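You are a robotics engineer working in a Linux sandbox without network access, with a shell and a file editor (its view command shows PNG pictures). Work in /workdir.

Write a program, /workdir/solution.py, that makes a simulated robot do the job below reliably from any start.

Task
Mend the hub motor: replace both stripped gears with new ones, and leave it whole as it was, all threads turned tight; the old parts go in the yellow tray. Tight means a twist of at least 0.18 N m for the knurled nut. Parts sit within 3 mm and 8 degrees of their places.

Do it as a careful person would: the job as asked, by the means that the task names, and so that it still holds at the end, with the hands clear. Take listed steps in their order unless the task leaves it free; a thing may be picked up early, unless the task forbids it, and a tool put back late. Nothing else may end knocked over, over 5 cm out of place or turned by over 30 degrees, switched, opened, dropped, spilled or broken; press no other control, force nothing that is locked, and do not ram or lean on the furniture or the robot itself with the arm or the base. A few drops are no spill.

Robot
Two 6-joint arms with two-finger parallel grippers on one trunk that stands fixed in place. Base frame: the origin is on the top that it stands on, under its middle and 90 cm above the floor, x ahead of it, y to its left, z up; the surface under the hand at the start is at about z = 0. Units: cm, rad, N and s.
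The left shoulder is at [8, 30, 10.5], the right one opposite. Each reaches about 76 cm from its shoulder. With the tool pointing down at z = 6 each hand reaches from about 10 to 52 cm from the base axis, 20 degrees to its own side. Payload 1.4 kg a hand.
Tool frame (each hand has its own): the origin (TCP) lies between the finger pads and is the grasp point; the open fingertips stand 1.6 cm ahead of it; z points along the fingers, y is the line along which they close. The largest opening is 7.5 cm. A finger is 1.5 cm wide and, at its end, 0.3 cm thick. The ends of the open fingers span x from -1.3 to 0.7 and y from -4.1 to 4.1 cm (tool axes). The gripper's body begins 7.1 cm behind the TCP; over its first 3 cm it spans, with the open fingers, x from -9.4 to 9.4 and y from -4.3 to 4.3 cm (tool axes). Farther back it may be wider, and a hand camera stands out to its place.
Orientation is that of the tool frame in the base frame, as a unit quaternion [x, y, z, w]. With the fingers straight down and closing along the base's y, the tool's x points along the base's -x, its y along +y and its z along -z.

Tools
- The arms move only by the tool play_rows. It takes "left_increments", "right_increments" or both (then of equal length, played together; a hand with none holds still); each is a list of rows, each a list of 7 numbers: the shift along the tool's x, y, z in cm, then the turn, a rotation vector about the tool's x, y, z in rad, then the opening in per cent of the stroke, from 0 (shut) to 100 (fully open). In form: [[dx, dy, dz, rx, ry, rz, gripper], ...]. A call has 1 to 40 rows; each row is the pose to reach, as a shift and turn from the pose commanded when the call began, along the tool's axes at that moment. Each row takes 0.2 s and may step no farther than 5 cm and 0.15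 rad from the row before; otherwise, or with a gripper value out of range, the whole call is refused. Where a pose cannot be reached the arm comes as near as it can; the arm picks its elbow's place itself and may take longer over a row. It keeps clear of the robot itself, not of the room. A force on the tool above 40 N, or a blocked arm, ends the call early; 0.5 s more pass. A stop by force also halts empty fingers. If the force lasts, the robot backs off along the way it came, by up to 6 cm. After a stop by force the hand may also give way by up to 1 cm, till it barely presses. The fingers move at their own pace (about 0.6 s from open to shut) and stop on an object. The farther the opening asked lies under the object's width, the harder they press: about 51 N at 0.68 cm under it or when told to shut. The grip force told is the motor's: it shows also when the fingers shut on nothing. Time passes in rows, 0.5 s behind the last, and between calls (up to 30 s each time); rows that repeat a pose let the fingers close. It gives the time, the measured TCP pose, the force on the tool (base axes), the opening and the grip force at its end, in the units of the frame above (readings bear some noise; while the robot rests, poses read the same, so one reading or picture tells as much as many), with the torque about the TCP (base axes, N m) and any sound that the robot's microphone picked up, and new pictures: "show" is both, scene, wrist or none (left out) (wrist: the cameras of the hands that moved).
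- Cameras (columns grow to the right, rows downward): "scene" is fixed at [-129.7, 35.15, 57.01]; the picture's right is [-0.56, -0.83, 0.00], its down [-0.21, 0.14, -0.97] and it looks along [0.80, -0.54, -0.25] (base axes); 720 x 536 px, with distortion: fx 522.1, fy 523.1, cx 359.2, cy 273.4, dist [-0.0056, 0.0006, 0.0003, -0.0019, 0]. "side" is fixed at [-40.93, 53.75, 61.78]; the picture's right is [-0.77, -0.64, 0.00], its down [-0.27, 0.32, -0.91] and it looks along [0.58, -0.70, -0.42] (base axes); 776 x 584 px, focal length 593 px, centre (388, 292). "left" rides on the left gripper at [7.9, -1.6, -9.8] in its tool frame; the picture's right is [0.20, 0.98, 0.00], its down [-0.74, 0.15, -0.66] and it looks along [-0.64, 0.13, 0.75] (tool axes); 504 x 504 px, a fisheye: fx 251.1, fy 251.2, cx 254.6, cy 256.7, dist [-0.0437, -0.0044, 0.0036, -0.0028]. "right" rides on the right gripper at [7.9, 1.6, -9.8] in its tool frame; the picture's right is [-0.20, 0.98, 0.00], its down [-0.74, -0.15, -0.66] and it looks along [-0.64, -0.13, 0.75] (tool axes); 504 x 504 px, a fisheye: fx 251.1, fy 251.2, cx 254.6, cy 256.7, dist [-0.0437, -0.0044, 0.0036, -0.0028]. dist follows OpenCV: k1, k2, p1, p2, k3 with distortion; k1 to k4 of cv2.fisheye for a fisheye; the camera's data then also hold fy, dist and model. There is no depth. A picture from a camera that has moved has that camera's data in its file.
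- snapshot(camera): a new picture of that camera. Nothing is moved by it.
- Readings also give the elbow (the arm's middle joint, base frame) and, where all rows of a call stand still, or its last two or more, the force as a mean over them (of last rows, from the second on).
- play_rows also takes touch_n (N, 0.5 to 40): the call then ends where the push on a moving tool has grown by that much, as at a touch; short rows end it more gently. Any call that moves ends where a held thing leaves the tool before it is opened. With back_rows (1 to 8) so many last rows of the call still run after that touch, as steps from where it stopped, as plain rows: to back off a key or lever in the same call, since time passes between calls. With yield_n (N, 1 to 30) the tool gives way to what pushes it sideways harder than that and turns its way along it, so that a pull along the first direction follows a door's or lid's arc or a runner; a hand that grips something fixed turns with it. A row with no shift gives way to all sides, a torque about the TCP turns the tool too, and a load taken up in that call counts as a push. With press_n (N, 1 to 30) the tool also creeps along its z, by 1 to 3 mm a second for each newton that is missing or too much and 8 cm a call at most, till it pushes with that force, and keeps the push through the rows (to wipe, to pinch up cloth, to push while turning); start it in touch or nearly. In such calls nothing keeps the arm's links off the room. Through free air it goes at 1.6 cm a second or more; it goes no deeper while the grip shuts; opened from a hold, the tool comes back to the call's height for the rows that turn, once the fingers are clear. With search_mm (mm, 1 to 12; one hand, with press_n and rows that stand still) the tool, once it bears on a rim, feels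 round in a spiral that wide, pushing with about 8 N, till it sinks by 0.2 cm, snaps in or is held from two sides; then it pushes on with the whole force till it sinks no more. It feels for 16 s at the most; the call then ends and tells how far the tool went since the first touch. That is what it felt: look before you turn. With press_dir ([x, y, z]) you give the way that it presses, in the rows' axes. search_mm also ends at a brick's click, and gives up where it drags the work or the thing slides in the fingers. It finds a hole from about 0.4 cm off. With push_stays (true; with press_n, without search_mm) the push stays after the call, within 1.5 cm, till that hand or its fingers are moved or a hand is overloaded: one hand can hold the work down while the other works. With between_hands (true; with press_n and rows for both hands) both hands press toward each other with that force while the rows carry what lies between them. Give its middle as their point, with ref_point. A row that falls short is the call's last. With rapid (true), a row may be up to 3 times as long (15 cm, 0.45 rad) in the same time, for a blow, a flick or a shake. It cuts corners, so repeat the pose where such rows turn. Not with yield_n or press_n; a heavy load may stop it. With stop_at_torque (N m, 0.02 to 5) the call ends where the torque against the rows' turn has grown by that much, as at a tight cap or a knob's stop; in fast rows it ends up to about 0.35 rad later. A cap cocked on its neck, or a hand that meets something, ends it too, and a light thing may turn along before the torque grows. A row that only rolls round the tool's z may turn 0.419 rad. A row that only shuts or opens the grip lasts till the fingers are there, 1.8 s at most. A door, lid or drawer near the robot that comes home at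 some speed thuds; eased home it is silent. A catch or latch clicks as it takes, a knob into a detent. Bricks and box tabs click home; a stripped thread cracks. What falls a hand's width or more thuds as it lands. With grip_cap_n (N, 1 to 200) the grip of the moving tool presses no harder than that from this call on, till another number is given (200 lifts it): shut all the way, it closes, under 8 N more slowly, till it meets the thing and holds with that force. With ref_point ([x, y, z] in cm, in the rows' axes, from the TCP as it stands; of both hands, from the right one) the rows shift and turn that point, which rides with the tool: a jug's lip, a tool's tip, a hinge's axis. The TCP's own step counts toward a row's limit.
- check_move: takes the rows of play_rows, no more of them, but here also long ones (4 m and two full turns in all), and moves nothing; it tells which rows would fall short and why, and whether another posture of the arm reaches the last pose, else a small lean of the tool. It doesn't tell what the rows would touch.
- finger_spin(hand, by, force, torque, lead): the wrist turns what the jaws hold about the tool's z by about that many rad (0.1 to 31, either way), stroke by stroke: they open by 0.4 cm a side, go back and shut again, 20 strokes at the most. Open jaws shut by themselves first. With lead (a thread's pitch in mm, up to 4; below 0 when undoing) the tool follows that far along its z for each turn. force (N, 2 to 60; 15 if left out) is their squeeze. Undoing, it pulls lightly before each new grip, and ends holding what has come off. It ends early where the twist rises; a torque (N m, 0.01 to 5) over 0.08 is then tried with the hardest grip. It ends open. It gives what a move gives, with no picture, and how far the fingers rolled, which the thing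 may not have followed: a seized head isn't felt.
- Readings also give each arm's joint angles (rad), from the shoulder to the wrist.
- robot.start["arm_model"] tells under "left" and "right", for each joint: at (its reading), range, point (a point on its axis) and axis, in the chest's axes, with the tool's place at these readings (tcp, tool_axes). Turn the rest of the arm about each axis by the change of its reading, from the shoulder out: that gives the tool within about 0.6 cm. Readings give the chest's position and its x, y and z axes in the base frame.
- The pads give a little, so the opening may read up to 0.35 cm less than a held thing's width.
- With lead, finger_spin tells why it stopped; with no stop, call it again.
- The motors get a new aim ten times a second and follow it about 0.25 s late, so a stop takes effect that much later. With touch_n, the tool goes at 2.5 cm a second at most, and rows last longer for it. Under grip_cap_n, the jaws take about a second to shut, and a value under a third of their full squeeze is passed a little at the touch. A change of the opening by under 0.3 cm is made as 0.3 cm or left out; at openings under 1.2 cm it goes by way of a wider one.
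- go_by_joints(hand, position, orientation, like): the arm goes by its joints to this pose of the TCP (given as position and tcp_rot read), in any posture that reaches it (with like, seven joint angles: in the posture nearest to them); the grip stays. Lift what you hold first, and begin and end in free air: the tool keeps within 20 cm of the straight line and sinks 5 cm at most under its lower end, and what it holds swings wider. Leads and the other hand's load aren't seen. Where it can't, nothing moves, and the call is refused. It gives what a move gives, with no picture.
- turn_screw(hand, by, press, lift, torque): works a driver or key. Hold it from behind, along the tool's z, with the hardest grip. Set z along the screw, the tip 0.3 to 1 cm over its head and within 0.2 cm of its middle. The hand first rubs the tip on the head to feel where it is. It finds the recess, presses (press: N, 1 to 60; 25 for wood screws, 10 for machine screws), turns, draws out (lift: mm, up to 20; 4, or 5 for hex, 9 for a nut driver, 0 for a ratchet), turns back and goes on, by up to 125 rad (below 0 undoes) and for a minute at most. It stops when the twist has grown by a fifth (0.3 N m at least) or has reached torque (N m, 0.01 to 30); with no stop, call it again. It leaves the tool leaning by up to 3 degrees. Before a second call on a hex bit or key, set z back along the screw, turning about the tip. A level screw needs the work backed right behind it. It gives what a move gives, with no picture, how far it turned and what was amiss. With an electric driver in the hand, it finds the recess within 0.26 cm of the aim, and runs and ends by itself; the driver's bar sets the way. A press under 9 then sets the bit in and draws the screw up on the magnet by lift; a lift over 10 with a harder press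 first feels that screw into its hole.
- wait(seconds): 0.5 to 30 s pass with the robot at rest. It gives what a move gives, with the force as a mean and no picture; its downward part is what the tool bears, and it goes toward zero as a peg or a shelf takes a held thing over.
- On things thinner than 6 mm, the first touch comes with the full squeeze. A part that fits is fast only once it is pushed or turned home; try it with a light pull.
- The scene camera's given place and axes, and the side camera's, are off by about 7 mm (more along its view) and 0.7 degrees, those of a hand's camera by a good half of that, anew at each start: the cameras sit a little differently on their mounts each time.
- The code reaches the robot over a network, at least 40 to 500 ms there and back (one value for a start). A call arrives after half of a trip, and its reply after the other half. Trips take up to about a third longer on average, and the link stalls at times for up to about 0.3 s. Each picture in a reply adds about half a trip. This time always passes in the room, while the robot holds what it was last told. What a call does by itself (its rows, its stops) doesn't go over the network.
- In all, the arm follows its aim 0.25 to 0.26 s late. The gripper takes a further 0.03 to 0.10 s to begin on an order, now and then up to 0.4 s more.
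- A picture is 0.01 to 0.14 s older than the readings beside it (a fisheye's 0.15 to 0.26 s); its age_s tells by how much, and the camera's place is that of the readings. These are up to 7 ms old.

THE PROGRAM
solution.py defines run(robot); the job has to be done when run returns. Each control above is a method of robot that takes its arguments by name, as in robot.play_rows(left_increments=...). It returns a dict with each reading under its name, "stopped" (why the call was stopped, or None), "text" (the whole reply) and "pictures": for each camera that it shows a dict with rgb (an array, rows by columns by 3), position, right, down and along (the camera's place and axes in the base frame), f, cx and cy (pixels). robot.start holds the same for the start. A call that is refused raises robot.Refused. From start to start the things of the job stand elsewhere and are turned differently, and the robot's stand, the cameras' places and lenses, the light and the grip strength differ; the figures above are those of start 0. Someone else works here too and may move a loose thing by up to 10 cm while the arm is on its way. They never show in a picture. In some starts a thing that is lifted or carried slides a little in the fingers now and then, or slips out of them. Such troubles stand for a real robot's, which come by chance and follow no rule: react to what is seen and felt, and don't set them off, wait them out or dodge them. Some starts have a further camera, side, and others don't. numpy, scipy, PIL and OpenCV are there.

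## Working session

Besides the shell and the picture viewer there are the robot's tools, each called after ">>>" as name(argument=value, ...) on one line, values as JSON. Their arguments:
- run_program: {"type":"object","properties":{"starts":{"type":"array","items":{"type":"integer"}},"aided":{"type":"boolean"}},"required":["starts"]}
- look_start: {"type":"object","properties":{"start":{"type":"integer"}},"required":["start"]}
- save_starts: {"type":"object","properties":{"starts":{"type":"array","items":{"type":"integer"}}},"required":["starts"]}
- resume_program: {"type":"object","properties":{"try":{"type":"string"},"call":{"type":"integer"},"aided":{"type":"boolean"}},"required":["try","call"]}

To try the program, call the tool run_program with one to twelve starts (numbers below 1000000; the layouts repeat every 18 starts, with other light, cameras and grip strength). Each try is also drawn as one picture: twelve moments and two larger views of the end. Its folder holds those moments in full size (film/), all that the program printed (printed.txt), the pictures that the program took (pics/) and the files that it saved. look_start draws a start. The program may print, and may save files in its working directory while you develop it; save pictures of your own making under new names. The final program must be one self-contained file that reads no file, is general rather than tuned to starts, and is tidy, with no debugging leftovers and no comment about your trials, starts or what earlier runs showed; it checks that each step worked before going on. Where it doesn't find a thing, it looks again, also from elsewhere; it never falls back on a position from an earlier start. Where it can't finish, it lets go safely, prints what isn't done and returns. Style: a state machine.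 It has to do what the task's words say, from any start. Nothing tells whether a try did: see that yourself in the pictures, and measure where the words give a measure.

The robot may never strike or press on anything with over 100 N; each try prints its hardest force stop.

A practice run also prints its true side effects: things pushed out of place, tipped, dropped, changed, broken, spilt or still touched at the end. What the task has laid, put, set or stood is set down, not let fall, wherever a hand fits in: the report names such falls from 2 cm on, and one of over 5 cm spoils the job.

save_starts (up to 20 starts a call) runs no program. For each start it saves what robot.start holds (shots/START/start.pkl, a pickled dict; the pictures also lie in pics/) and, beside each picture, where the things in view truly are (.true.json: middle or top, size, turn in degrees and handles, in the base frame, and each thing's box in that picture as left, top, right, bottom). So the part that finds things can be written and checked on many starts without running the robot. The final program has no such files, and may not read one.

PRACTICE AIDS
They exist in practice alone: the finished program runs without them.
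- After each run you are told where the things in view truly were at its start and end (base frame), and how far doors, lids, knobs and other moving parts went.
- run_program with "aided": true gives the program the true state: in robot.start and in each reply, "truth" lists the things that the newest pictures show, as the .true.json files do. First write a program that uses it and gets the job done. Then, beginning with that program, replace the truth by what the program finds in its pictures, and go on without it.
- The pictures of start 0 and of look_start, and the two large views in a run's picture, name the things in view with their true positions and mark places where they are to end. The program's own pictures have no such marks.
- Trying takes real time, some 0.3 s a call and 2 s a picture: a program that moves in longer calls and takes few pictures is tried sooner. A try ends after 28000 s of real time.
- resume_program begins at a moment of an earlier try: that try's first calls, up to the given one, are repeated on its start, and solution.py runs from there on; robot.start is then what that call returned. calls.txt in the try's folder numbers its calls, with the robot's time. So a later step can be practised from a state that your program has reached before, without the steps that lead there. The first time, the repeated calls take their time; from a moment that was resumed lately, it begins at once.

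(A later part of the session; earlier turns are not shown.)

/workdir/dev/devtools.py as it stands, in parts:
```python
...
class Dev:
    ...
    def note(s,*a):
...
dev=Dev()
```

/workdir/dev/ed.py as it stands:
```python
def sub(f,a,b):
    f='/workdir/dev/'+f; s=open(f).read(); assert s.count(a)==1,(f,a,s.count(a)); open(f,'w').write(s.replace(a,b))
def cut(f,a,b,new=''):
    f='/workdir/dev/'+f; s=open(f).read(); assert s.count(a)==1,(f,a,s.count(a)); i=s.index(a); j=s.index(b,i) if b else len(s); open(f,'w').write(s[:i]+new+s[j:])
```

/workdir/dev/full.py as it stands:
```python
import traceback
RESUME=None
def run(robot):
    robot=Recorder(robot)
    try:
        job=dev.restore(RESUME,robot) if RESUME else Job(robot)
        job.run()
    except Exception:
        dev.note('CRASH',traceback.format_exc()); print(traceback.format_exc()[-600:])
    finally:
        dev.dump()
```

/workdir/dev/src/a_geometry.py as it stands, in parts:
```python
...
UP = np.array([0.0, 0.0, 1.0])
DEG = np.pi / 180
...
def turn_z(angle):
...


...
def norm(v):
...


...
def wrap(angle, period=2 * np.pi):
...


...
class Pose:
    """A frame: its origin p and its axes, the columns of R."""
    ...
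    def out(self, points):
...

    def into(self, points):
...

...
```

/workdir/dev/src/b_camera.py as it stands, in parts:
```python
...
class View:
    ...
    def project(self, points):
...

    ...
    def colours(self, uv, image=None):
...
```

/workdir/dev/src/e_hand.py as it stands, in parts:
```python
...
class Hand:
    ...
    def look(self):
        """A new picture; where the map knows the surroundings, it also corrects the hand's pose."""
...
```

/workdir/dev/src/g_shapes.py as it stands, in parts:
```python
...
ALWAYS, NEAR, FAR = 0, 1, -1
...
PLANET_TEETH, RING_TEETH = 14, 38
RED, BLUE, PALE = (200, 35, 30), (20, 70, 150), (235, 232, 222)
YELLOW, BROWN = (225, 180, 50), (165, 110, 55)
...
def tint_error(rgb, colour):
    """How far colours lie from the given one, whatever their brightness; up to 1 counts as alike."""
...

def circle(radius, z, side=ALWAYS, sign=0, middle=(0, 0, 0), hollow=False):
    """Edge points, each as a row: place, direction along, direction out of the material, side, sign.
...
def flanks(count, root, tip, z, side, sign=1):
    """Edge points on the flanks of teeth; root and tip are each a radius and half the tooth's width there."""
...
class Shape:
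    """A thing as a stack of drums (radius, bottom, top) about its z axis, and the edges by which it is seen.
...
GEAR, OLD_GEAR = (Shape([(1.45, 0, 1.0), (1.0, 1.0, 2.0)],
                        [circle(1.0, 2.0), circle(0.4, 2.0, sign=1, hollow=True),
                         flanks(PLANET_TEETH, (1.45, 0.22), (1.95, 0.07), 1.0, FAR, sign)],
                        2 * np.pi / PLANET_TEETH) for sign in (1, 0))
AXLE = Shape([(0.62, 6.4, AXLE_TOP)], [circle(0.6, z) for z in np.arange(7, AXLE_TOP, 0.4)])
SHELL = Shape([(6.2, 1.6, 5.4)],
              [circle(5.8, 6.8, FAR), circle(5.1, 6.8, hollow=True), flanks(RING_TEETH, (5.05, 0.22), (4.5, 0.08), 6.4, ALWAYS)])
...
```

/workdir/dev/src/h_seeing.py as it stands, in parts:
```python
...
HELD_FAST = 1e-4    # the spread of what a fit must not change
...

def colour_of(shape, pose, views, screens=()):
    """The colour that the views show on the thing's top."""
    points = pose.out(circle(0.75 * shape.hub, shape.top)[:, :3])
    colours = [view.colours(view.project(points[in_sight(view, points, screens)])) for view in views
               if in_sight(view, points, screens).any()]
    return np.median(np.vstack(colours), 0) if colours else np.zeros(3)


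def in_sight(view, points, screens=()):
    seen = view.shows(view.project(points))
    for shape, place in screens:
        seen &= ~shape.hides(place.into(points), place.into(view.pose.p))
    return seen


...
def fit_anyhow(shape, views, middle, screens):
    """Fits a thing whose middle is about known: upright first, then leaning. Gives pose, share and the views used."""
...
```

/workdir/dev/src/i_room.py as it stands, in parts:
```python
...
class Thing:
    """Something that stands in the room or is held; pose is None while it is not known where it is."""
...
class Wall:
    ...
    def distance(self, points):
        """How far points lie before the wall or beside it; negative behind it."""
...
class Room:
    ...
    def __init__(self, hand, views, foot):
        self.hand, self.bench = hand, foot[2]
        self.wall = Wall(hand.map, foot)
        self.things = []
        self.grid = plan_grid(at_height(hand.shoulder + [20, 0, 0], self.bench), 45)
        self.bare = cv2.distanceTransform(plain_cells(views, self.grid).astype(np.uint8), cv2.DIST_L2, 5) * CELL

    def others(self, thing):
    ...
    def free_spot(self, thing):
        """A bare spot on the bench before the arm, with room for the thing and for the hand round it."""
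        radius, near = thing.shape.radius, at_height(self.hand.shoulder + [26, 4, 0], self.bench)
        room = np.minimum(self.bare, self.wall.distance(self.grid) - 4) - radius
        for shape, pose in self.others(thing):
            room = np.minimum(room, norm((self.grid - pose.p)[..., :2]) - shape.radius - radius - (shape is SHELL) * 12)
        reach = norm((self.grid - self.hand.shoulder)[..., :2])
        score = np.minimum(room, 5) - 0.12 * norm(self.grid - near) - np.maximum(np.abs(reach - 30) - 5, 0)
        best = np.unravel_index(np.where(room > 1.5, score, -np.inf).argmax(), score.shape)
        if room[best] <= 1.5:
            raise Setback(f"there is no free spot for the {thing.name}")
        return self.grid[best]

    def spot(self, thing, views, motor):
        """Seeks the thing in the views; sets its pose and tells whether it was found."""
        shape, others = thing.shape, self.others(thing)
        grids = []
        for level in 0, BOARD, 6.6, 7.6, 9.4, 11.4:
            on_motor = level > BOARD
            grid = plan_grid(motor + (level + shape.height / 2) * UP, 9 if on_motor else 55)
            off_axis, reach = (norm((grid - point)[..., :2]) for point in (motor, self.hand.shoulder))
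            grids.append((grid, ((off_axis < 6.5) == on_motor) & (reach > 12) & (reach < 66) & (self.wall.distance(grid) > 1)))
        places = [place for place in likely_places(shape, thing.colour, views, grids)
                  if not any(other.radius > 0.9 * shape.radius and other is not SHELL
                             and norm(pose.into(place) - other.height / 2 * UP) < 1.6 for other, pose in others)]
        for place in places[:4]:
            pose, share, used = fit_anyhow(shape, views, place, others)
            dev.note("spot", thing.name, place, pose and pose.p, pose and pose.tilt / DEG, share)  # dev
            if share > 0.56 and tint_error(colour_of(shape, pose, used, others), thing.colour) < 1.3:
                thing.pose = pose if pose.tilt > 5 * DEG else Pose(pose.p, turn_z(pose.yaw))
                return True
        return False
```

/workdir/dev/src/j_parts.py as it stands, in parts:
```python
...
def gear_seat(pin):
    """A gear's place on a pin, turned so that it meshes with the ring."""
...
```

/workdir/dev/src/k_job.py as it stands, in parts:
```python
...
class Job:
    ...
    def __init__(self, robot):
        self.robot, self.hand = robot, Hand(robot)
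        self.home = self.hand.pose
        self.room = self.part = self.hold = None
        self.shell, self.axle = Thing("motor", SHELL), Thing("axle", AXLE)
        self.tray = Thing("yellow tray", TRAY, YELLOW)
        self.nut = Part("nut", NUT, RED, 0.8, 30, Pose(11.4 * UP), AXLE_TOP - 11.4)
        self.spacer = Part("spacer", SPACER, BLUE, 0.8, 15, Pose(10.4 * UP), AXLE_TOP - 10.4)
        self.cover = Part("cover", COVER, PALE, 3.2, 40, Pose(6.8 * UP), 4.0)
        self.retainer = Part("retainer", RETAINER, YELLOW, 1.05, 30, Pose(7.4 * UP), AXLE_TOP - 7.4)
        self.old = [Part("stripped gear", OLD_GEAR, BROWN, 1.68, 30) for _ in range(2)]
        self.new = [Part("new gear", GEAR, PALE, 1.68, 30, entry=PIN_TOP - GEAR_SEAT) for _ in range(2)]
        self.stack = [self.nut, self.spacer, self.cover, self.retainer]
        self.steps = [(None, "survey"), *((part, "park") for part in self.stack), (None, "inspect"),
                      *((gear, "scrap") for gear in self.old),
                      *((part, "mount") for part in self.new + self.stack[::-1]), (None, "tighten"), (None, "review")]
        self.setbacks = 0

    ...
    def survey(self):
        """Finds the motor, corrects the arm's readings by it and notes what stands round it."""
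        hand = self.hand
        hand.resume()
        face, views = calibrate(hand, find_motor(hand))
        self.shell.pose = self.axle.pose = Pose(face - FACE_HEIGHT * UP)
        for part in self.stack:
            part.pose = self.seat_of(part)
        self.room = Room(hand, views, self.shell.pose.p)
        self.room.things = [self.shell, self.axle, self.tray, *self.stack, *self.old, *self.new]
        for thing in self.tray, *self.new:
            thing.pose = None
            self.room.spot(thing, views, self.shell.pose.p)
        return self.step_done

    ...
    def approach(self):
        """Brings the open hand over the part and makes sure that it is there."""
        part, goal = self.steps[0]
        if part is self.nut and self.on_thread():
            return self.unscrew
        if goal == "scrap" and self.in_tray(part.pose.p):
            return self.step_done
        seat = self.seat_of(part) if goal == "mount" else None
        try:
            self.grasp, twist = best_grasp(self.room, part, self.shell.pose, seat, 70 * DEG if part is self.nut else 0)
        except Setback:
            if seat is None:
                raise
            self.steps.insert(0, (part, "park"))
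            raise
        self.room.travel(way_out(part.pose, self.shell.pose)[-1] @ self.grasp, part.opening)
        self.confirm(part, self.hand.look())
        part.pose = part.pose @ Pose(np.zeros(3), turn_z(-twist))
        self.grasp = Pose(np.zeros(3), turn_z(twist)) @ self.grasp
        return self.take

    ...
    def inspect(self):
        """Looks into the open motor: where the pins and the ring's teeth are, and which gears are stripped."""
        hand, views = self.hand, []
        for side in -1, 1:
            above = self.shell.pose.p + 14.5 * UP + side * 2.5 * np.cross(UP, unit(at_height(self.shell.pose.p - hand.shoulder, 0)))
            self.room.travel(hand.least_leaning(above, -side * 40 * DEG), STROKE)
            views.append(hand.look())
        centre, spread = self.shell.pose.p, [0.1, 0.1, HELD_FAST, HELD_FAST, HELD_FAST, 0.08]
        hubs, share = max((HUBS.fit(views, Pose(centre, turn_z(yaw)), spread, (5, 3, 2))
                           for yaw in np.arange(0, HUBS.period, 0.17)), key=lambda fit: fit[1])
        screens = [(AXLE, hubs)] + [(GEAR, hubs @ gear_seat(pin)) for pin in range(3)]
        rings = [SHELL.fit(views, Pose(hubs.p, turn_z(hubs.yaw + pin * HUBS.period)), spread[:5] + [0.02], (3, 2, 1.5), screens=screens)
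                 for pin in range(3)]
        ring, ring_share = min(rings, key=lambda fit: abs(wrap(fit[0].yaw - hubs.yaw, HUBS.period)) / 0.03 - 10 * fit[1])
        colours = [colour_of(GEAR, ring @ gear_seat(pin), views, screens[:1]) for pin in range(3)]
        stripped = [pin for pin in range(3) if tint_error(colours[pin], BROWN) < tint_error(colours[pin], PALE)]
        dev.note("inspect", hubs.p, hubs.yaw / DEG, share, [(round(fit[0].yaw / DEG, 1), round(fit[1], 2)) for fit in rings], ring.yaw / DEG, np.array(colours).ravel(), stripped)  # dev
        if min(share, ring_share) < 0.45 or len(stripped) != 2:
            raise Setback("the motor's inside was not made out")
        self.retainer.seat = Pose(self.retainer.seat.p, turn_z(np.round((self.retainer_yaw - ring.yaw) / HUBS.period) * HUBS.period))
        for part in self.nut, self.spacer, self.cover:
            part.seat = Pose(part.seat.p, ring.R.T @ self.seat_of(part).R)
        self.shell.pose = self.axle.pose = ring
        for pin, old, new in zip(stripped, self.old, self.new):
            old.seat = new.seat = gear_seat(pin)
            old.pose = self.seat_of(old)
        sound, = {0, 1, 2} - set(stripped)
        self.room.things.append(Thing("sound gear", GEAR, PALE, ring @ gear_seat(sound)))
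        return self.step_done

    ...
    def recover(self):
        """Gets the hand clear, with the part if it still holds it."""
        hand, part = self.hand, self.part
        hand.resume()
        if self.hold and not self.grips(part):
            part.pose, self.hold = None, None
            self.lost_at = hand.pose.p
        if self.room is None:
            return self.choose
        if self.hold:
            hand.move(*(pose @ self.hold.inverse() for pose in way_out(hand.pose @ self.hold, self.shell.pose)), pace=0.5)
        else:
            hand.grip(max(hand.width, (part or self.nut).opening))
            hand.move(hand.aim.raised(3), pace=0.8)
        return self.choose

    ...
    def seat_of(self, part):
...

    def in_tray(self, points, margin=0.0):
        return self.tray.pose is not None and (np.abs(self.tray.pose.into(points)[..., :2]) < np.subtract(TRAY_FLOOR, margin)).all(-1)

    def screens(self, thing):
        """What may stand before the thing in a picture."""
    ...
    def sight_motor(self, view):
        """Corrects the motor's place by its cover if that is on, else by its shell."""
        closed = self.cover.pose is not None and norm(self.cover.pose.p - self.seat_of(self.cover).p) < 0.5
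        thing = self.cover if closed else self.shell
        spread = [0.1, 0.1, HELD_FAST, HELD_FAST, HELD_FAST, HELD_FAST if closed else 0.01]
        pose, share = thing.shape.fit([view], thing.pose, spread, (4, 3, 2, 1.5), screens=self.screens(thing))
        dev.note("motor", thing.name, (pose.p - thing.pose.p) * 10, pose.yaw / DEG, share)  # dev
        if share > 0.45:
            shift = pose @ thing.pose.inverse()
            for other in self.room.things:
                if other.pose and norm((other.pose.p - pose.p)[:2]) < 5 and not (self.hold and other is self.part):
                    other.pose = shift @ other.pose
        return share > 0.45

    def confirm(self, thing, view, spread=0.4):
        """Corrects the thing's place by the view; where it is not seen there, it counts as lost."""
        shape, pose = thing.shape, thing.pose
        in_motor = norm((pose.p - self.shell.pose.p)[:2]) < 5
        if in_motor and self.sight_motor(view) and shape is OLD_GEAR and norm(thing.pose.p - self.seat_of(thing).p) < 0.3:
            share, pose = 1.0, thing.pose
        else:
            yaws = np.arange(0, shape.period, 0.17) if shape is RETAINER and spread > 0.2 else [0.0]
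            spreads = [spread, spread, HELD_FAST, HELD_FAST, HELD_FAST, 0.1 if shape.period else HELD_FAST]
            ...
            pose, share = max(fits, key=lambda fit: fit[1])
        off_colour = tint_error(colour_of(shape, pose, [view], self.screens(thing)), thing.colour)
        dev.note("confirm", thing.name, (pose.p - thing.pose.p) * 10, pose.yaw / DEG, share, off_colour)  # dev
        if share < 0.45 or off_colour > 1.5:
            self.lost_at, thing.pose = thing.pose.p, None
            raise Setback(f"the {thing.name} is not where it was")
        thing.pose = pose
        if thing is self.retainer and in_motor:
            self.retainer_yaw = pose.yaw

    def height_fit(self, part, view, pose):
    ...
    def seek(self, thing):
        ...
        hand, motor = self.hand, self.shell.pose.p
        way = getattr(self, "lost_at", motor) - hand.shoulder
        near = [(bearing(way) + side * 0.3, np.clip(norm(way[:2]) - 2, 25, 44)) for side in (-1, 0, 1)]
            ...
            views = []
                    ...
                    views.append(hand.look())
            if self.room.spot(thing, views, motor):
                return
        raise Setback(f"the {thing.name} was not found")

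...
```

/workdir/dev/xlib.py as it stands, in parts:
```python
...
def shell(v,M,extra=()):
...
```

>>> run_program(starts=[0], aided=true)

```text
start 0: the program ran to its end; ended at 499 s after 220 calls; force stops 0; side effects: none; picture: runs/023_start0/film.png
truly, at the start (base frame, cm): planet gear middle [23.5, 15.0, 2.2], turned -175.0 degrees; planet gear middle [38.1, 15.9, 2.2], turned 86.0 degrees; motor cover middle [31.8, 6.3, 8.6], turned -90.0 degrees; seal spacer middle [31.8, 6.3, 10.9], turned -90.0 degrees; knurled nut middle [31.8, 6.3, 11.9], turned -90.0 degrees; yellow tray top [36.2, -21.1, 1.6], turned -90.0 degrees; scrap tray middle [36.2, -21.1, 2.7], turned -90.0 degrees; crimp press sliding table middle [54.0, -36.0, 3.8], slid to 12.0 (shut 0.0, open 12.0); wheel hub bearing middle [32.0, -47.0, 4.1], slid to 0.0 (shut 0.0, open 0.7); wheel hub middle [32.0, -47.0, 1.9], turned 0.0 degrees; motor shell middle [31.8, 6.3, 7.3], turned -90.0 degrees; programmer speed limit dial middle [59.5, -12.2, 6.6], turned to 0.0 degrees (shut 0.0, open 120.0); crimp press ram middle [66.5, -36.0, 16.7], slid to -0.0 (shut 0.0, open 3.6); pack charger mode dial middle [58.8, 25.3, 7.4], turned to 0.0 degrees (shut 0.0, open 120.0); wheel hub bearing middle [26.0, -56.0, 4.1], slid to 0.0 (shut 0.0, open 0.7); wheel hub middle [26.0, -56.0, 1.9], turned 0.0 degrees
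truly, at the end (base frame, cm): planet gear middle [31.8, 3.3, 6.4], turned -90.0 degrees; planet gear middle [23.5, 15.0, 2.2], turned -175.0 degrees; planet gear middle [38.1, 15.9, 2.2], turned 86.0 degrees; gear retainer middle [39.7, 38.6, 0.6], turned -70.0 degrees; motor cover middle [22.3, 49.0, 1.8], turned -4.0 degrees; seal spacer middle [31.8, 41.4, 0.5], turned -21.0 degrees; knurled nut middle [32.1, 33.8, 0.6], turned -110.0 degrees; stripped gear middle [35.2, 48.8, 1.0], turned 122.0 degrees; stripped gear middle [29.3, 7.7, 6.4], turned -38.0 degrees; yellow tray top [36.2, -21.1, 1.6], turned -90.0 degrees; scrap tray middle [36.2, -21.1, 2.7], turned -90.0 degrees; crimp press sliding table middle [54.0, -36.0, 3.8], slid to 12.0 (shut 0.0, open 12.0); wheel hub bearing middle [32.0, -47.0, 4.1], slid to 0.0 (shut 0.0, open 0.7); wheel hub middle [32.0, -47.0, 1.9], turned 0.0 degrees; motor shell middle [31.8, 6.3, 7.3], turned -90.0 degrees; programmer speed limit dial middle [59.5, -12.2, 6.6], turned to 0.0 degrees (shut 0.0, open 120.0)
truly, parts that move: crimp press sliding table slides from 0 (shut) to 120 (open) mm: 120 at the start, 120 to 120 on the way, 120 at the end; wheel hub bearing slides from 0 (shut) to 7 (open) mm: 0 at the start, 0 to 0 on the way, 0 at the end; programmer speed limit dial turns from 0 (shut) to 120 (open) degrees: 0 at the start, 0 to 0 on the way, 0 at the end; crimp press ram slides from 0 (shut) to 36 (open) mm: -0 at the start, -0 to -0 on the way, -0 at the end; pack charger mode dial turns from 0 (shut) to 120 (open) degrees: 0 at the start, 0 to 0 on the way, 0 at the end; load tester load button slides from 0 (shut) to 3 (open) mm: -0 at the start, -0 to -0 on the way, -0 at the end; crimp press lever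 turns from 0 (shut) to 75 (open) degrees: -0 at the start, -0 to -0 on the way, -0 at the end; service bench left top drawer slides from 0 (shut) to 368 (open) mm: 0 at the start, 0 to 0 on the way, 0 at the end
Setback: no clear way was found
Setback: no clear way was found
Setback: no clear way was found
Setback: no clear way was found
Setback: no clear way was found
Setback: no clear way was found
Setback: no clear way was found
Not done: scrap the stripped gear, scrap the stripped gear, mount the new gear, mount the new gear, mount the retainer, mount the cover, mount the spacer, mount the nut, tighten, review.
```

```bash
cd /workdir/dev && cat > log.sh <<'EOF'
#!/bin/bash
# log.sh run [from-call [to-call]] : the dev log without motions
awk -v a=${2:-0} -v b=${3:-99999} '{n=substr($1,2)+0} n>=a&&n<=b' /workdir/runs/$1/dev.txt | grep -vE "\]   at |\]   view|\] look |CHECKPOINT|STATE (choose|step_done)|motor\?" | sed -E 's/ +/ /g; s/\[ /[/g; s/np.float64//g' | cut -c1-190
EOF
chmod +x log.sh; ./log.sh 023_start0 27 | head -120
```

```text
[27 39s] face [32.04 6.35 8.79] [-1.3 1.34] -0.006 0.833 map 483 [125 206 94 152 160 103 142 100 53 105 226 178]
[27 39s] chain rms [0.69 1.3 0.72 0.63 0.8 1.16] errors [0.1 -0.01 -0.39 -0.89 1.94 -0.21] mount [-0.06 0.19 0.12 -0.01 -0. ]
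[27 39s] chain rms [0.68 1.3 0.72 0.64 0.79 1.15] errors [0.09 -0.01 -0.43 -0.86 1.93 -1.26] mount [-0.03 0.14 0.11 -0. -0. ]
[27 39s] spot yellow tray [59.29 52.85 1.09] [58.51 54.16 -0.32] 0.0 0.564
[27 39s] spot new gear [38.54 16.1 1.79] [38.26 16.02 0.85] 1.836 0.824
[27 39s] spot new gear [23.79 14.85 1.79] [23.67 14.98 0.89] 0.448 0.778
[27 39s] STATE approach nut park
[27 39s] STATE unscrew nut park
[27 39s] nut lean 2.0
[27 39s] travel 15 0 0.2 [(7.3508851462839475), (0.9133819448224199)]
[29 57s] motor cover [0.11 -0.16 -0. ] -0.0 0.785
[32 60s] nut 11.35 0.851 33
[39 78s] nut 11.426 0.681 32
[46 96s] nut 11.538 0.809 37
[53 115s] nut 11.647 0.766 30
[60 134s] nut 11.749 0.64 37
[67 154s] nut 11.91 0.519 29
[74 174s] nut 11.933 0.63 37
[81 193s] nut 12.107 0.704 33
[84 204s] pull 0.033
[90 216s] nut 12.167 0.704 39
[93 227s] pull 0.044
[99 239s] nut 12.26 0.759 35
[102 250s] pull 0.044
[108 262s] nut 12.368 0.648 34
[111 273s] pull 0.44
[113 275s] hold nut [-0.08 -0.42 0.27 -0.09 -0.67 0. ] 0.744 pad [0.02 -0.01 0.88]
[113 275s] STATE park nut park
[113 275s] travel 18 0 0.8 [(1.1983937715567983), (2.799999999999999)]
[115 282s] hold nut [-0.11 0.31 0.25 0.58 0.7 -0. ] 0.714 pad [0.01 0.04 0.91]
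[120 290s] set down [32.08 33.99 -0.31] 0.179 -0.415
[124 295s] confirm nut [-0.73 -1.15 -0. ] 150.631 0.849 1.115
[124 295s] STATE approach spacer park
[124 295s] grasp spacer -0.099 lean 8.0 rolls -2.782 None
[124 295s] travel 0 5 0.2 [(3.74594059433372), (1.759374936246658)]
[126 301s] motor cover [-0.1 0.15 -0. ] -0.0 0.696
[126 301s] confirm spacer [0.04 -0.2 0. ] -0.0 0.75 0.384
[126 301s] STATE take spacer park
[128 303s] motor cover [0.19 -0.03 -0. ] -0.0 0.789
[128 303s] confirm spacer [-0.04 0.07 -0. ] -0.0 0.8 0.369
[134 314s] hold spacer [0.47 -0.12 -0.05 -0.62 -0.46 0. ] 0.538 pad [-0.03 -0.02 0.81]
[134 314s] STATE park spacer park
[134 314s] travel 0 5 0.135 [(1.0773908976320103), (2.799999999999999)]
[136 321s] hold spacer [0.32 -0.42 0.02 0.33 1.69 -0. ] 0.538 pad [0. 0. 0.82]
[141 328s] set down [31.79 41.54 -0.35] 0.363 -0.415
[145 333s] confirm spacer [-0.81 -0.96 0. ] 68.904 0.62 0.834
[145 333s] STATE approach cover park
[145 333s] grasp cover 0.789 lean 12.0 rolls 4.709 None
[145 333s] travel 0 5 1.679 [(3.6791637284210976), (3.827828011225919)]
[147 340s] motor cover [-0.12 -0.1 -0. ] -0.0 0.736
[147 340s] confirm cover [-0. 0. -0.] -0.0 0.745 0.247
[147 340s] STATE take cover park
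[149 343s] motor cover [0.13 0.1 -0. ] -0.0 0.752
[149 343s] confirm cover [-0. 0. -0.] -0.0 0.752 0.276
[155 354s] hold cover [0.36 0.17 0.47 0.18 0.32 -0. ] 0.895 pad [0. -0.01 3.31]
[155 354s] STATE park cover park
[155 354s] travel 21 0 0.8 [(0.9795361066166), (2.7999999999999936)]
[157 362s] hold cover [-0.12 0.24 0.25 -0.45 -0.05 0. ] 0.779 pad [-0.01 0. 3.34]
[162 370s] set down [22.09 48.93 -0.36] 0.952 -0.415
[166 374s] confirm cover [-0.01 0.4 0. ] 86.971 0.607 0.254
[166 374s] STATE approach retainer park
[166 374s] grasp retainer 0.684 lean 8.0 rolls 4.7 None
[166 374s] travel 18 0 0.2 [(3.629074826084167), (1.977586728856589)]
[168 382s] motor motor [-0.42 -0.03 -0. ] -4.104 0.685
[168 382s] confirm retainer [-0.32 0.23 -0. ] 29.705 0.605 0.112
[168 382s] STATE take retainer park
[170 386s] motor motor [-0.23 0.15 -0. ] -4.176 0.634
[170 386s] confirm retainer [0.15 -0.13 -0. ] 32.081 0.525 0.705
[176 397s] hold retainer [-0.02 0.59 0.6 -0.2 0.06 2.29] 0.581 pad [0.07 -0.05 1.23]
[176 397s] STATE park retainer park
[176 397s] travel 18 5 0.707 [(0.9021648111909203), (2.7999999999999963)]
[178 403s] hold retainer [-0.29 -0.18 0.42 0.41 0.38 -0.9 ] 0.583 pad [0.04 -0.01 1.27]
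[183 411s] set down [39.69 38.82 -0.42] 0.196 -0.415
[187 416s] confirm retainer [-0.5 -0.03 0. ] 50.351 0.708 0.745
[187 416s] STATE inspect inspect
[187 416s] travel 12 5 0.2 [(3.858997528442016), (0.3532174528952567)]
[189 423s] travel 0 0 0.2 [(1.2490201017883382), (1.3071056394952636)]
[191 426s] inspect [32. 6.37 -0.41] 30.46 0.563 [((33.8), (0.65)), ((147.5), (0.67)), ((-89.4), (0.67))] -89.384 [231.78 218.92 187.47 138.04 94.62 35.69 158.55 111.48 51.68] [1, 2]
[191 426s] STATE approach stripped gear scrap
[191 426s] grasp stripped gear 0.727 lean 0.0 rolls 63.871 None
[191 426s] travel 15 0 0.166 [(0.48900949401711175), (0.43476490412343843)]
[193 433s] motor motor [-0.46 0.31 -0. ] -89.473 0.61
[193 433s] confirm stripped gear [0. 0. 0.] 51.955 1.0 0.378
[193 433s] STATE take stripped gear scrap
[195 435s] motor motor [0.35 -0.12 -0. ] -89.46 0.588
[195 435s] confirm stripped gear [0. 0. 0.] 51.969 1.0 0.507
[201 446s] hold stripped gear [0.22 -0.36 -0.02 -0.06 -1.61 0.07] 0.682 pad [0.08 -0.02 1.65]
[201 446s] STATE scrap stripped gear scrap
[201 446s] tray stance [56.4 51.57 3.1 ] 25.0 1.2
[201 446s] travel 21 5 -4.869 [(0.5888210295542871), (3.5011109132875586)]
[201 446s] SETBACK no clear way was found
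[201 446s] STATE recover stripped gear scrap
[202 451s] STATE scrap stripped gear scrap
[202 451s] tray stance [56.4 51.57 3.1 ] 25.0 1.2
[202 451s] travel 21 5 -4.969 [(-0.20591445955607207), (3.5011109132875586)]
[202 451s] SETBACK no clear way was found
[202 451s] STATE recover stripped gear scrap
[203 455s] STATE scrap stripped gear scrap
[203 455s] tray stance [56.4 51.57 3.1 ] 25.0 1.2
[203 455s] travel 21 5 -5.102 [(2.06541230435683), (3.5011109132875586)]
[203 455s] SETBACK no clear way was found
[203 455s] STATE recover stripped gear scrap
[204 459s] STATE scrap stripped gear scrap
[204 459s] tray stance [56.4 51.57 3.1 ] 25.0 1.2
[204 459s] travel 21 5 -4.115 [(4.070522872632732), (3.5011109132875586)]
[204 459s] SETBACK no clear way was found
[204 459s] STATE recover stripped gear scrap
[205 462s] STATE scrap stripped gear scrap
[205 462s] tray stance [56.4 51.57 3.1 ] 25.0 1.2
[205 462s] travel 21 5 -3.377 [(6.209299628351627), (3.5011109132875586)]
[205 462s] SETBACK no clear way was found
[205 462s] STATE recover stripped gear scrap
[206 466s] STATE scrap stripped gear scrap
[206 466s] tray stance [56.4 51.57 3.1 ] 25.0 1.2
[206 466s] travel 21 5 -3.154 [(8.309233560866959), (3.5011109132875586)]
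[206 466s] SETBACK no clear way was found
[206 466s] STATE recover stripped gear scrap
[207 470s] STATE scrap stripped gear scrap
[207 470s] tray stance [56.4 51.57 3.1 ] 25.0 1.2
[207 470s] travel 21 5 -3.067 [(10.186884169705968), (3.5011109132875586)]
```

```bash
cd /workdir/dev && python - <<'EOF'
from ed import *
cut('src/h_seeing.py','def colour_of','def in_sight','''def colour_error(shape, pose, views, colour, screens=()):
    """The tint_error that three quarters of the thing's top keep under, as the views show it."""
    points = pose.out(circle(0.75 * shape.hub, shape.top)[:, :3])
    errors = np.concatenate([tint_error(view.colours(view.project(points)), colour)[in_sight(view, points, screens)]
                             for view in views])
    return np.percentile(errors, 75) if len(errors) else np.inf


''')
cut('src/i_room.py','        for place in places[:4]:',None,'''        best, most = None, 0.56
        for place in places[:4]:
            pose, share, used = fit_anyhow(shape, views, place, others)
            dev.note("spot", thing.name, place, pose and pose.p, pose and pose.tilt / DEG, share, pose and colour_error(shape, pose, used, thing.colour, others))  # dev
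            if share > most and colour_error(shape, pose, used, thing.colour, others) < 1.4:
                best, most = pose if pose.tilt > 5 * DEG else Pose(pose.p, turn_z(pose.yaw)), share
            if most > 0.68:
                break
        return best
''')
sub('src/i_room.py','''"""Seeks the thing in the views; sets its pose and tells whether it was found."""''','''"""The thing's pose as the views show it, or None."""''')
sub('src/i_room.py','def spot(self, thing, views, motor):','def spot(self, thing, views):')
sub('src/i_room.py','''        shape, others = thing.shape, self.others(thing)
''','''        shape, others, motor = thing.shape, self.others(thing), self.foot
''')
sub('src/i_room.py','self.hand, self.bench = hand, foot[2]','self.hand, self.foot, self.bench = hand, foot, foot[2]')
sub('src/i_room.py','''other.radius > 0.9 * shape.radius and other is not SHELL
                             and norm(pose.into(place) - other.height / 2 * UP) < 1.6 for other, pose in others)]''','''other is shape and norm(pose.into(place) - other.height / 2 * UP) < 2 for other, pose in others)]''')
sub('src/i_room.py','''        room = np.minimum(self.bare, self.wall.distance(self.grid) - 4) - radius
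''','''        room = np.min([self.bare, self.wall.distance(self.grid) - 4, norm(self.grid - self.foot) - 18], 0) - radius
''')
sub('src/i_room.py',' - radius - (shape is SHELL) * 12)',' - radius)')
cut('src/g_shapes.py','SHELL = Shape(','HUBS','''RIM = Shape([(6.2, 1.6, 5.4)], [circle(5.8, 6.8, FAR), circle(5.1, 6.8, hollow=True)])
SHELL = Shape(RIM.drums, [RIM.edges, flanks(RING_TEETH, (5.05, 0.22), (4.5, 0.08), 6.4, ALWAYS)], 2 * np.pi / RING_TEETH)
''')
J='src/k_job.py'
sub(J,'Thing("motor", SHELL)','Thing("motor", RIM)')
sub(J,'''        self.room = self.part = self.hold = None
''','''        self.room = self.part = self.grasp = self.hold = None
        self.lost_at = self.home.p
''')
sub(J,'''getattr(self, "lost_at", motor)''','self.lost_at')
sub(J,'''            thing.pose = None
            self.room.spot(thing, views, self.shell.pose.p)
''','''            thing.pose = self.room.spot(thing, views)
''')
sub(J,'''            if self.room.spot(thing, views, motor):
''','''            thing.pose = self.room.spot(thing, views)
            if thing.pose:
''')
cut(J,'        colours = [colour_of','        dev.note("inspect"','''        errors = [[colour_error(GEAR, ring @ gear_seat(pin), views, colour, screens[:1]) for colour in (BROWN, PALE)]
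                  for pin in range(3)]
        stripped = [pin for pin, (brown, pale) in enumerate(errors) if brown < pale]
''')
sub(J,'np.array(colours).ravel()','np.ravel(errors)')
cut(J,'        self.retainer.seat = Pose(self.retainer.seat.p','        for pin, old, new','''        for part in self.stack:
            yaw = self.seat_of(part).yaw - ring.yaw
            part.seat = Pose(part.seat.p, turn_z(yaw - wrap(yaw, part.shape.period) if part.shape.period else yaw))
        self.shell.shape, self.shell.pose, self.axle.pose = SHELL, ring, ring
''')
sub(J,'''        if thing is self.retainer and in_motor:
            self.retainer_yaw = pose.yaw
''','')
sub(J,'''        self.confirm(part, self.hand.look())
        part.pose = part.pose @''','''        self.confirm(part, self.hand.look())
        if self.shell.shape is RIM and self.in_motor(part.pose):
            part.seat = Pose(part.seat.p, turn_z(part.pose.yaw))
        part.pose = part.pose @''')
sub(J,'''    def in_tray(''','''    def in_motor(self, pose):
        return norm((pose.p - self.shell.pose.p)[:2]) < 5

    def in_tray(''')
sub(J,'''        in_motor = norm((pose.p - self.shell.pose.p)[:2]) < 5
        if in_motor and self''','''        if self.in_motor(pose) and self''')
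sub(J,'if other.pose and norm((other.pose.p - pose.p)[:2]) < 5 and not','if other.pose and self.in_motor(other.pose) and not')
sub(J,'HELD_FAST, HELD_FAST if closed else 0.01]','HELD_FAST, 0.01 if thing.shape.period else HELD_FAST]')
sub(J,'tint_error(colour_of(shape, pose, [view], self.screens(thing)), thing.colour)','colour_error(shape, pose, [view], thing.colour, self.screens(thing))')
sub(J,'off_colour > 1.5','off_colour > 1.8')
sub(J,'YELLOW, 1.05, 30','YELLOW, 1.0, 30')
EOF
python build.py dev full.py "RESUME='/workdir/runs/023_start0/state_191.pkl'" "_r=dev.restore
def _p(*a):
    j=_r(*a); j.tray.pose=None; j.room.foot=j.shell.pose.p; j.lost_at=np.array([36,-21.,0]); return j
dev.restore=_p"
```

```text
(no output)
```

>>> resume_program(try="023_start0", call=191, aided=true)

```text
start 0: the program ran to its end; ended at 496 s after 32 calls; force stops 0; side effects: none; picture: runs/024_start0/film.png
truly, at the start (base frame, cm): planet gear middle [23.5, 15.0, 2.2], turned -175.0 degrees; planet gear middle [38.1, 15.9, 2.2], turned 86.0 degrees; motor cover middle [31.8, 6.3, 8.6], turned -90.0 degrees; seal spacer middle [31.8, 6.3, 10.9], turned -90.0 degrees; knurled nut middle [31.8, 6.3, 11.9], turned -90.0 degrees; yellow tray top [36.2, -21.1, 1.6], turned -90.0 degrees; scrap tray middle [36.2, -21.1, 2.7], turned -90.0 degrees; crimp press sliding table middle [54.0, -36.0, 3.8], slid to 12.0 (shut 0.0, open 12.0); wheel hub bearing middle [32.0, -47.0, 4.1], slid to 0.0 (shut 0.0, open 0.7); wheel hub middle [32.0, -47.0, 1.9], turned 0.0 degrees; motor shell middle [31.8, 6.3, 7.3], turned -90.0 degrees; programmer speed limit dial middle [59.5, -12.2, 6.6], turned to 0.0 degrees (shut 0.0, open 120.0); crimp press ram middle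 [66.5, -36.0, 16.7], slid to -0.0 (shut 0.0, open 3.6); pack charger mode dial middle [58.8, 25.3, 7.4], turned to 0.0 degrees (shut 0.0, open 120.0); wheel hub bearing middle [26.0, -56.0, 4.1], slid to 0.0 (shut 0.0, open 0.7); wheel hub middle [26.0, -56.0, 1.9], turned 0.0 degrees
truly, at the end (base frame, cm): planet gear middle [31.8, 3.3, 6.4], turned -90.0 degrees; planet gear middle [23.5, 15.0, 2.2], turned -175.0 degrees; planet gear middle [38.1, 15.9, 2.2], turned 86.0 degrees; gear retainer middle [39.7, 38.6, 0.6], turned -70.0 degrees; motor cover middle [22.3, 49.0, 1.8], turned -4.0 degrees; seal spacer middle [31.8, 41.4, 0.5], turned -21.0 degrees; knurled nut middle [32.1, 33.8, 0.6], turned -110.0 degrees; stripped gear middle [36.9, -19.6, 2.6], turned 30.0 degrees; stripped gear middle [29.3, 7.7, 6.4], turned -38.0 degrees; yellow tray top [36.2, -21.1, 1.6], turned -90.0 degrees; scrap tray middle [36.2, -21.1, 2.7], turned -90.0 degrees; crimp press sliding table middle [54.0, -36.0, 3.8], slid to 12.0 (shut 0.0, open 12.0); wheel hub bearing middle [32.0, -47.0, 4.1], slid to 0.0 (shut 0.0, open 0.7); wheel hub middle [32.0, -47.0, 1.9], turned 0.0 degrees; motor shell middle [31.8, 6.3, 7.3], turned -90.0 degrees; programmer speed limit dial middle [59.5, -12.2, 6.6], turned to 0.0 degrees (shut 0.0, open 120.0)
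truly, parts that move: crimp press sliding table slides from 0 (shut) to 120 (open) mm: 120 at the start, 120 to 120 on the way, 120 at the end; wheel hub bearing slides from 0 (shut) to 7 (open) mm: 0 at the start, 0 to 0 on the way, 0 at the end; programmer speed limit dial turns from 0 (shut) to 120 (open) degrees: 0 at the start, 0 to 0 on the way, 0 at the end; crimp press ram slides from 0 (shut) to 36 (open) mm: -0 at the start, -0 to -0 on the way, -0 at the end; pack charger mode dial turns from 0 (shut) to 120 (open) degrees: 0 at the start, 0 to 0 on the way, 0 at the end; crimp press lever turns from 0 (shut) to 75 (open) degrees: -0 at the start, -0 to -0 on the way, -0 at the end; service bench left top drawer slides from 0 (shut) to 368 (open) mm: 0 at the start, 0 to 0 on the way, 0 at the end
Setback: a pose is out of reach
Setback: a pose is out of reach
Setback: a pose is out of reach
Setback: a pose is out of reach
Setback: a pose is out of reach
Setback: a pose is out of reach
Setback: a pose is out of reach
Not done: scrap the stripped gear, scrap the stripped gear, mount the new gear, mount the new gear, mount the retainer, mount the cover, mount the spacer, mount the nut, tighten, review.
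```

```bash
cd /workdir/dev; ./log.sh 024_start0 191 | head -50; tail -c 1500 /workdir/runs/024_start0/dev.txt
```

```text
[191 0s] STATE approach stripped gear scrap
[191 0s] grasp stripped gear 0.727 lean 0.0 rolls 63.871 None
[191 0s] travel 15 0 0.166 [(0.48900949401711175), (0.43476490412343843)]
[193 432s] motor motor [-0.81 0.51 -0. ] -89.635 0.618
[193 432s] confirm stripped gear [0. 0. 0.] 51.793 1.0 0.38
[193 432s] STATE take stripped gear scrap
[195 435s] motor motor [0.99 -0.48 -0. ] -89.499 0.609
[195 435s] confirm stripped gear [0. 0. 0.] 51.929 1.0 0.42
[201 446s] hold stripped gear [0.62 -0.56 0.04 0.4 -0.46 0.36] 0.545 pad [0.08 -0.02 1.72]
[201 446s] STATE scrap stripped gear scrap
[201 446s] travel 18 0 0.516 [(0.6260956019555656), (14.758378300686292)]
[203 452s] travel 0 0 8.914 [(14.752025400087804), (10.914017489787122)]
[205 455s] travel 0 0 1.255 [(10.951384515000576), (3.255483273289057)]
[207 458s] spot yellow tray [37.28 -21.39 1.09] [36.9 -21.14 0.59] 0.0 0.619 1.074
[207 458s] tray stance [36.59 -18.21 4.08] 30.0 1.2
[207 458s] travel 0 0 0.645 [(3.2822878767212162), (4.095726847842489)]
[209 468s] hold stripped gear [0.41 0.16 0. -0.3 0.58 -1.42] 0.545 pad [0.1 -0.04 1.73]
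[209 468s] confirm yellow tray [2.49 0.2 -0. ] 90.736 0.718 1.043
[209 468s] tray stance [36.82 -18.22 4.09] 30.0 1.2
[213 477s] set down [37.41 -19.14 1.74] 26.304 -0.415
[215 479s] SETBACK a pose is out of reach
[215 479s] STATE recover stripped gear scrap
[216 480s] SETBACK a pose is out of reach
[216 480s] STATE recover stripped gear scrap
[217 482s] SETBACK a pose is out of reach
[217 482s] STATE recover stripped gear scrap
[218 483s] SETBACK a pose is out of reach
[218 483s] STATE recover stripped gear scrap
[219 484s] SETBACK a pose is out of reach
[219 484s] STATE recover stripped gear scrap
[220 485s] SETBACK a pose is out of reach
[220 485s] STATE recover stripped gear scrap
[221 486s] SETBACK a pose is out of reach
[221 486s] STATE give_up stripped gear scrap
[222 488s] travel 21 0 0.057 [(0.03093305092078591), (7.800469885065162)]
 0.  0.2] F [ 1.1 -2.4  0.9] Tz 0.02 w 3.17 0.0  
[216 480s] SETBACK a pose is out of reach
[216 480s] STATE recover stripped gear scrap
[217 482s]   at [ 36.82 -18.16   3.85] lag [ 0.04  1.29 -3.33] [0.3 0.  0.2] F [ 1.1 -3.3 -0.2] Tz -0.05 w 3.17 0.0  
[217 482s] SETBACK a pose is out of reach
[217 482s] STATE recover stripped gear scrap
[218 483s]   at [ 36.82 -18.16   3.85] lag [ 0.04  1.29 -3.33] [0.3 0.  0.2] F [ 1.9 -1.8  0.2] Tz -0.03 w 3.17 0.0  
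[218 483s] SETBACK a pose is out of reach
[218 483s] STATE recover stripped gear scrap
[219 484s]   at [ 36.82 -18.17   3.91] lag [ 0.07  1.24 -2.77] [ 0.2 -0.   0.2] F [ 1.2 -2.5 -0.7] Tz 0.01 w 3.17 0.0  
[219 484s] SETBACK a pose is out of reach
[219 484s] STATE recover stripped gear scrap
[220 485s]   at [ 36.82 -18.17   3.91] lag [ 0.07  1.24 -2.77] [ 0.2 -0.   0.2] F [ 2.1 -2.   0.1] Tz -0.03 w 3.17 0.1  
[220 485s] SETBACK a pose is out of reach
[220 485s] STATE recover stripped gear scrap
[221 486s]   at [ 36.81 -18.17   3.91] lag [ 0.01  1.24 -2.77] [ 0.2 -0.   0.2] F [ 1.8 -2.7  0.5] Tz 0.01 w 3.17 0.1  
[221 486s] SETBACK a pose is out of reach
[221 486s] STATE give_up stripped gear scrap
[222 488s]   at [ 36.78 -18.25   4.19] lag [-0.35  0.36  0.02] [ 0.  -0.2  0.1] F [-5.9  8.8 -1.5] Tz -0.01 w 3.17 0.1  
[222 488s] travel 21 0 0.057 [np.float64(0.03093305092078591), np.float64(7.800469885065162)]
[223 496s]   at [30.3  29.55 15.8 ] lag [ 0.35 -0.02  2.  ] [ 0.2 -0.4 -0. ] F [-0.3 -0.3  1. ] Tz 0.01 w 7.5 0.0  
```

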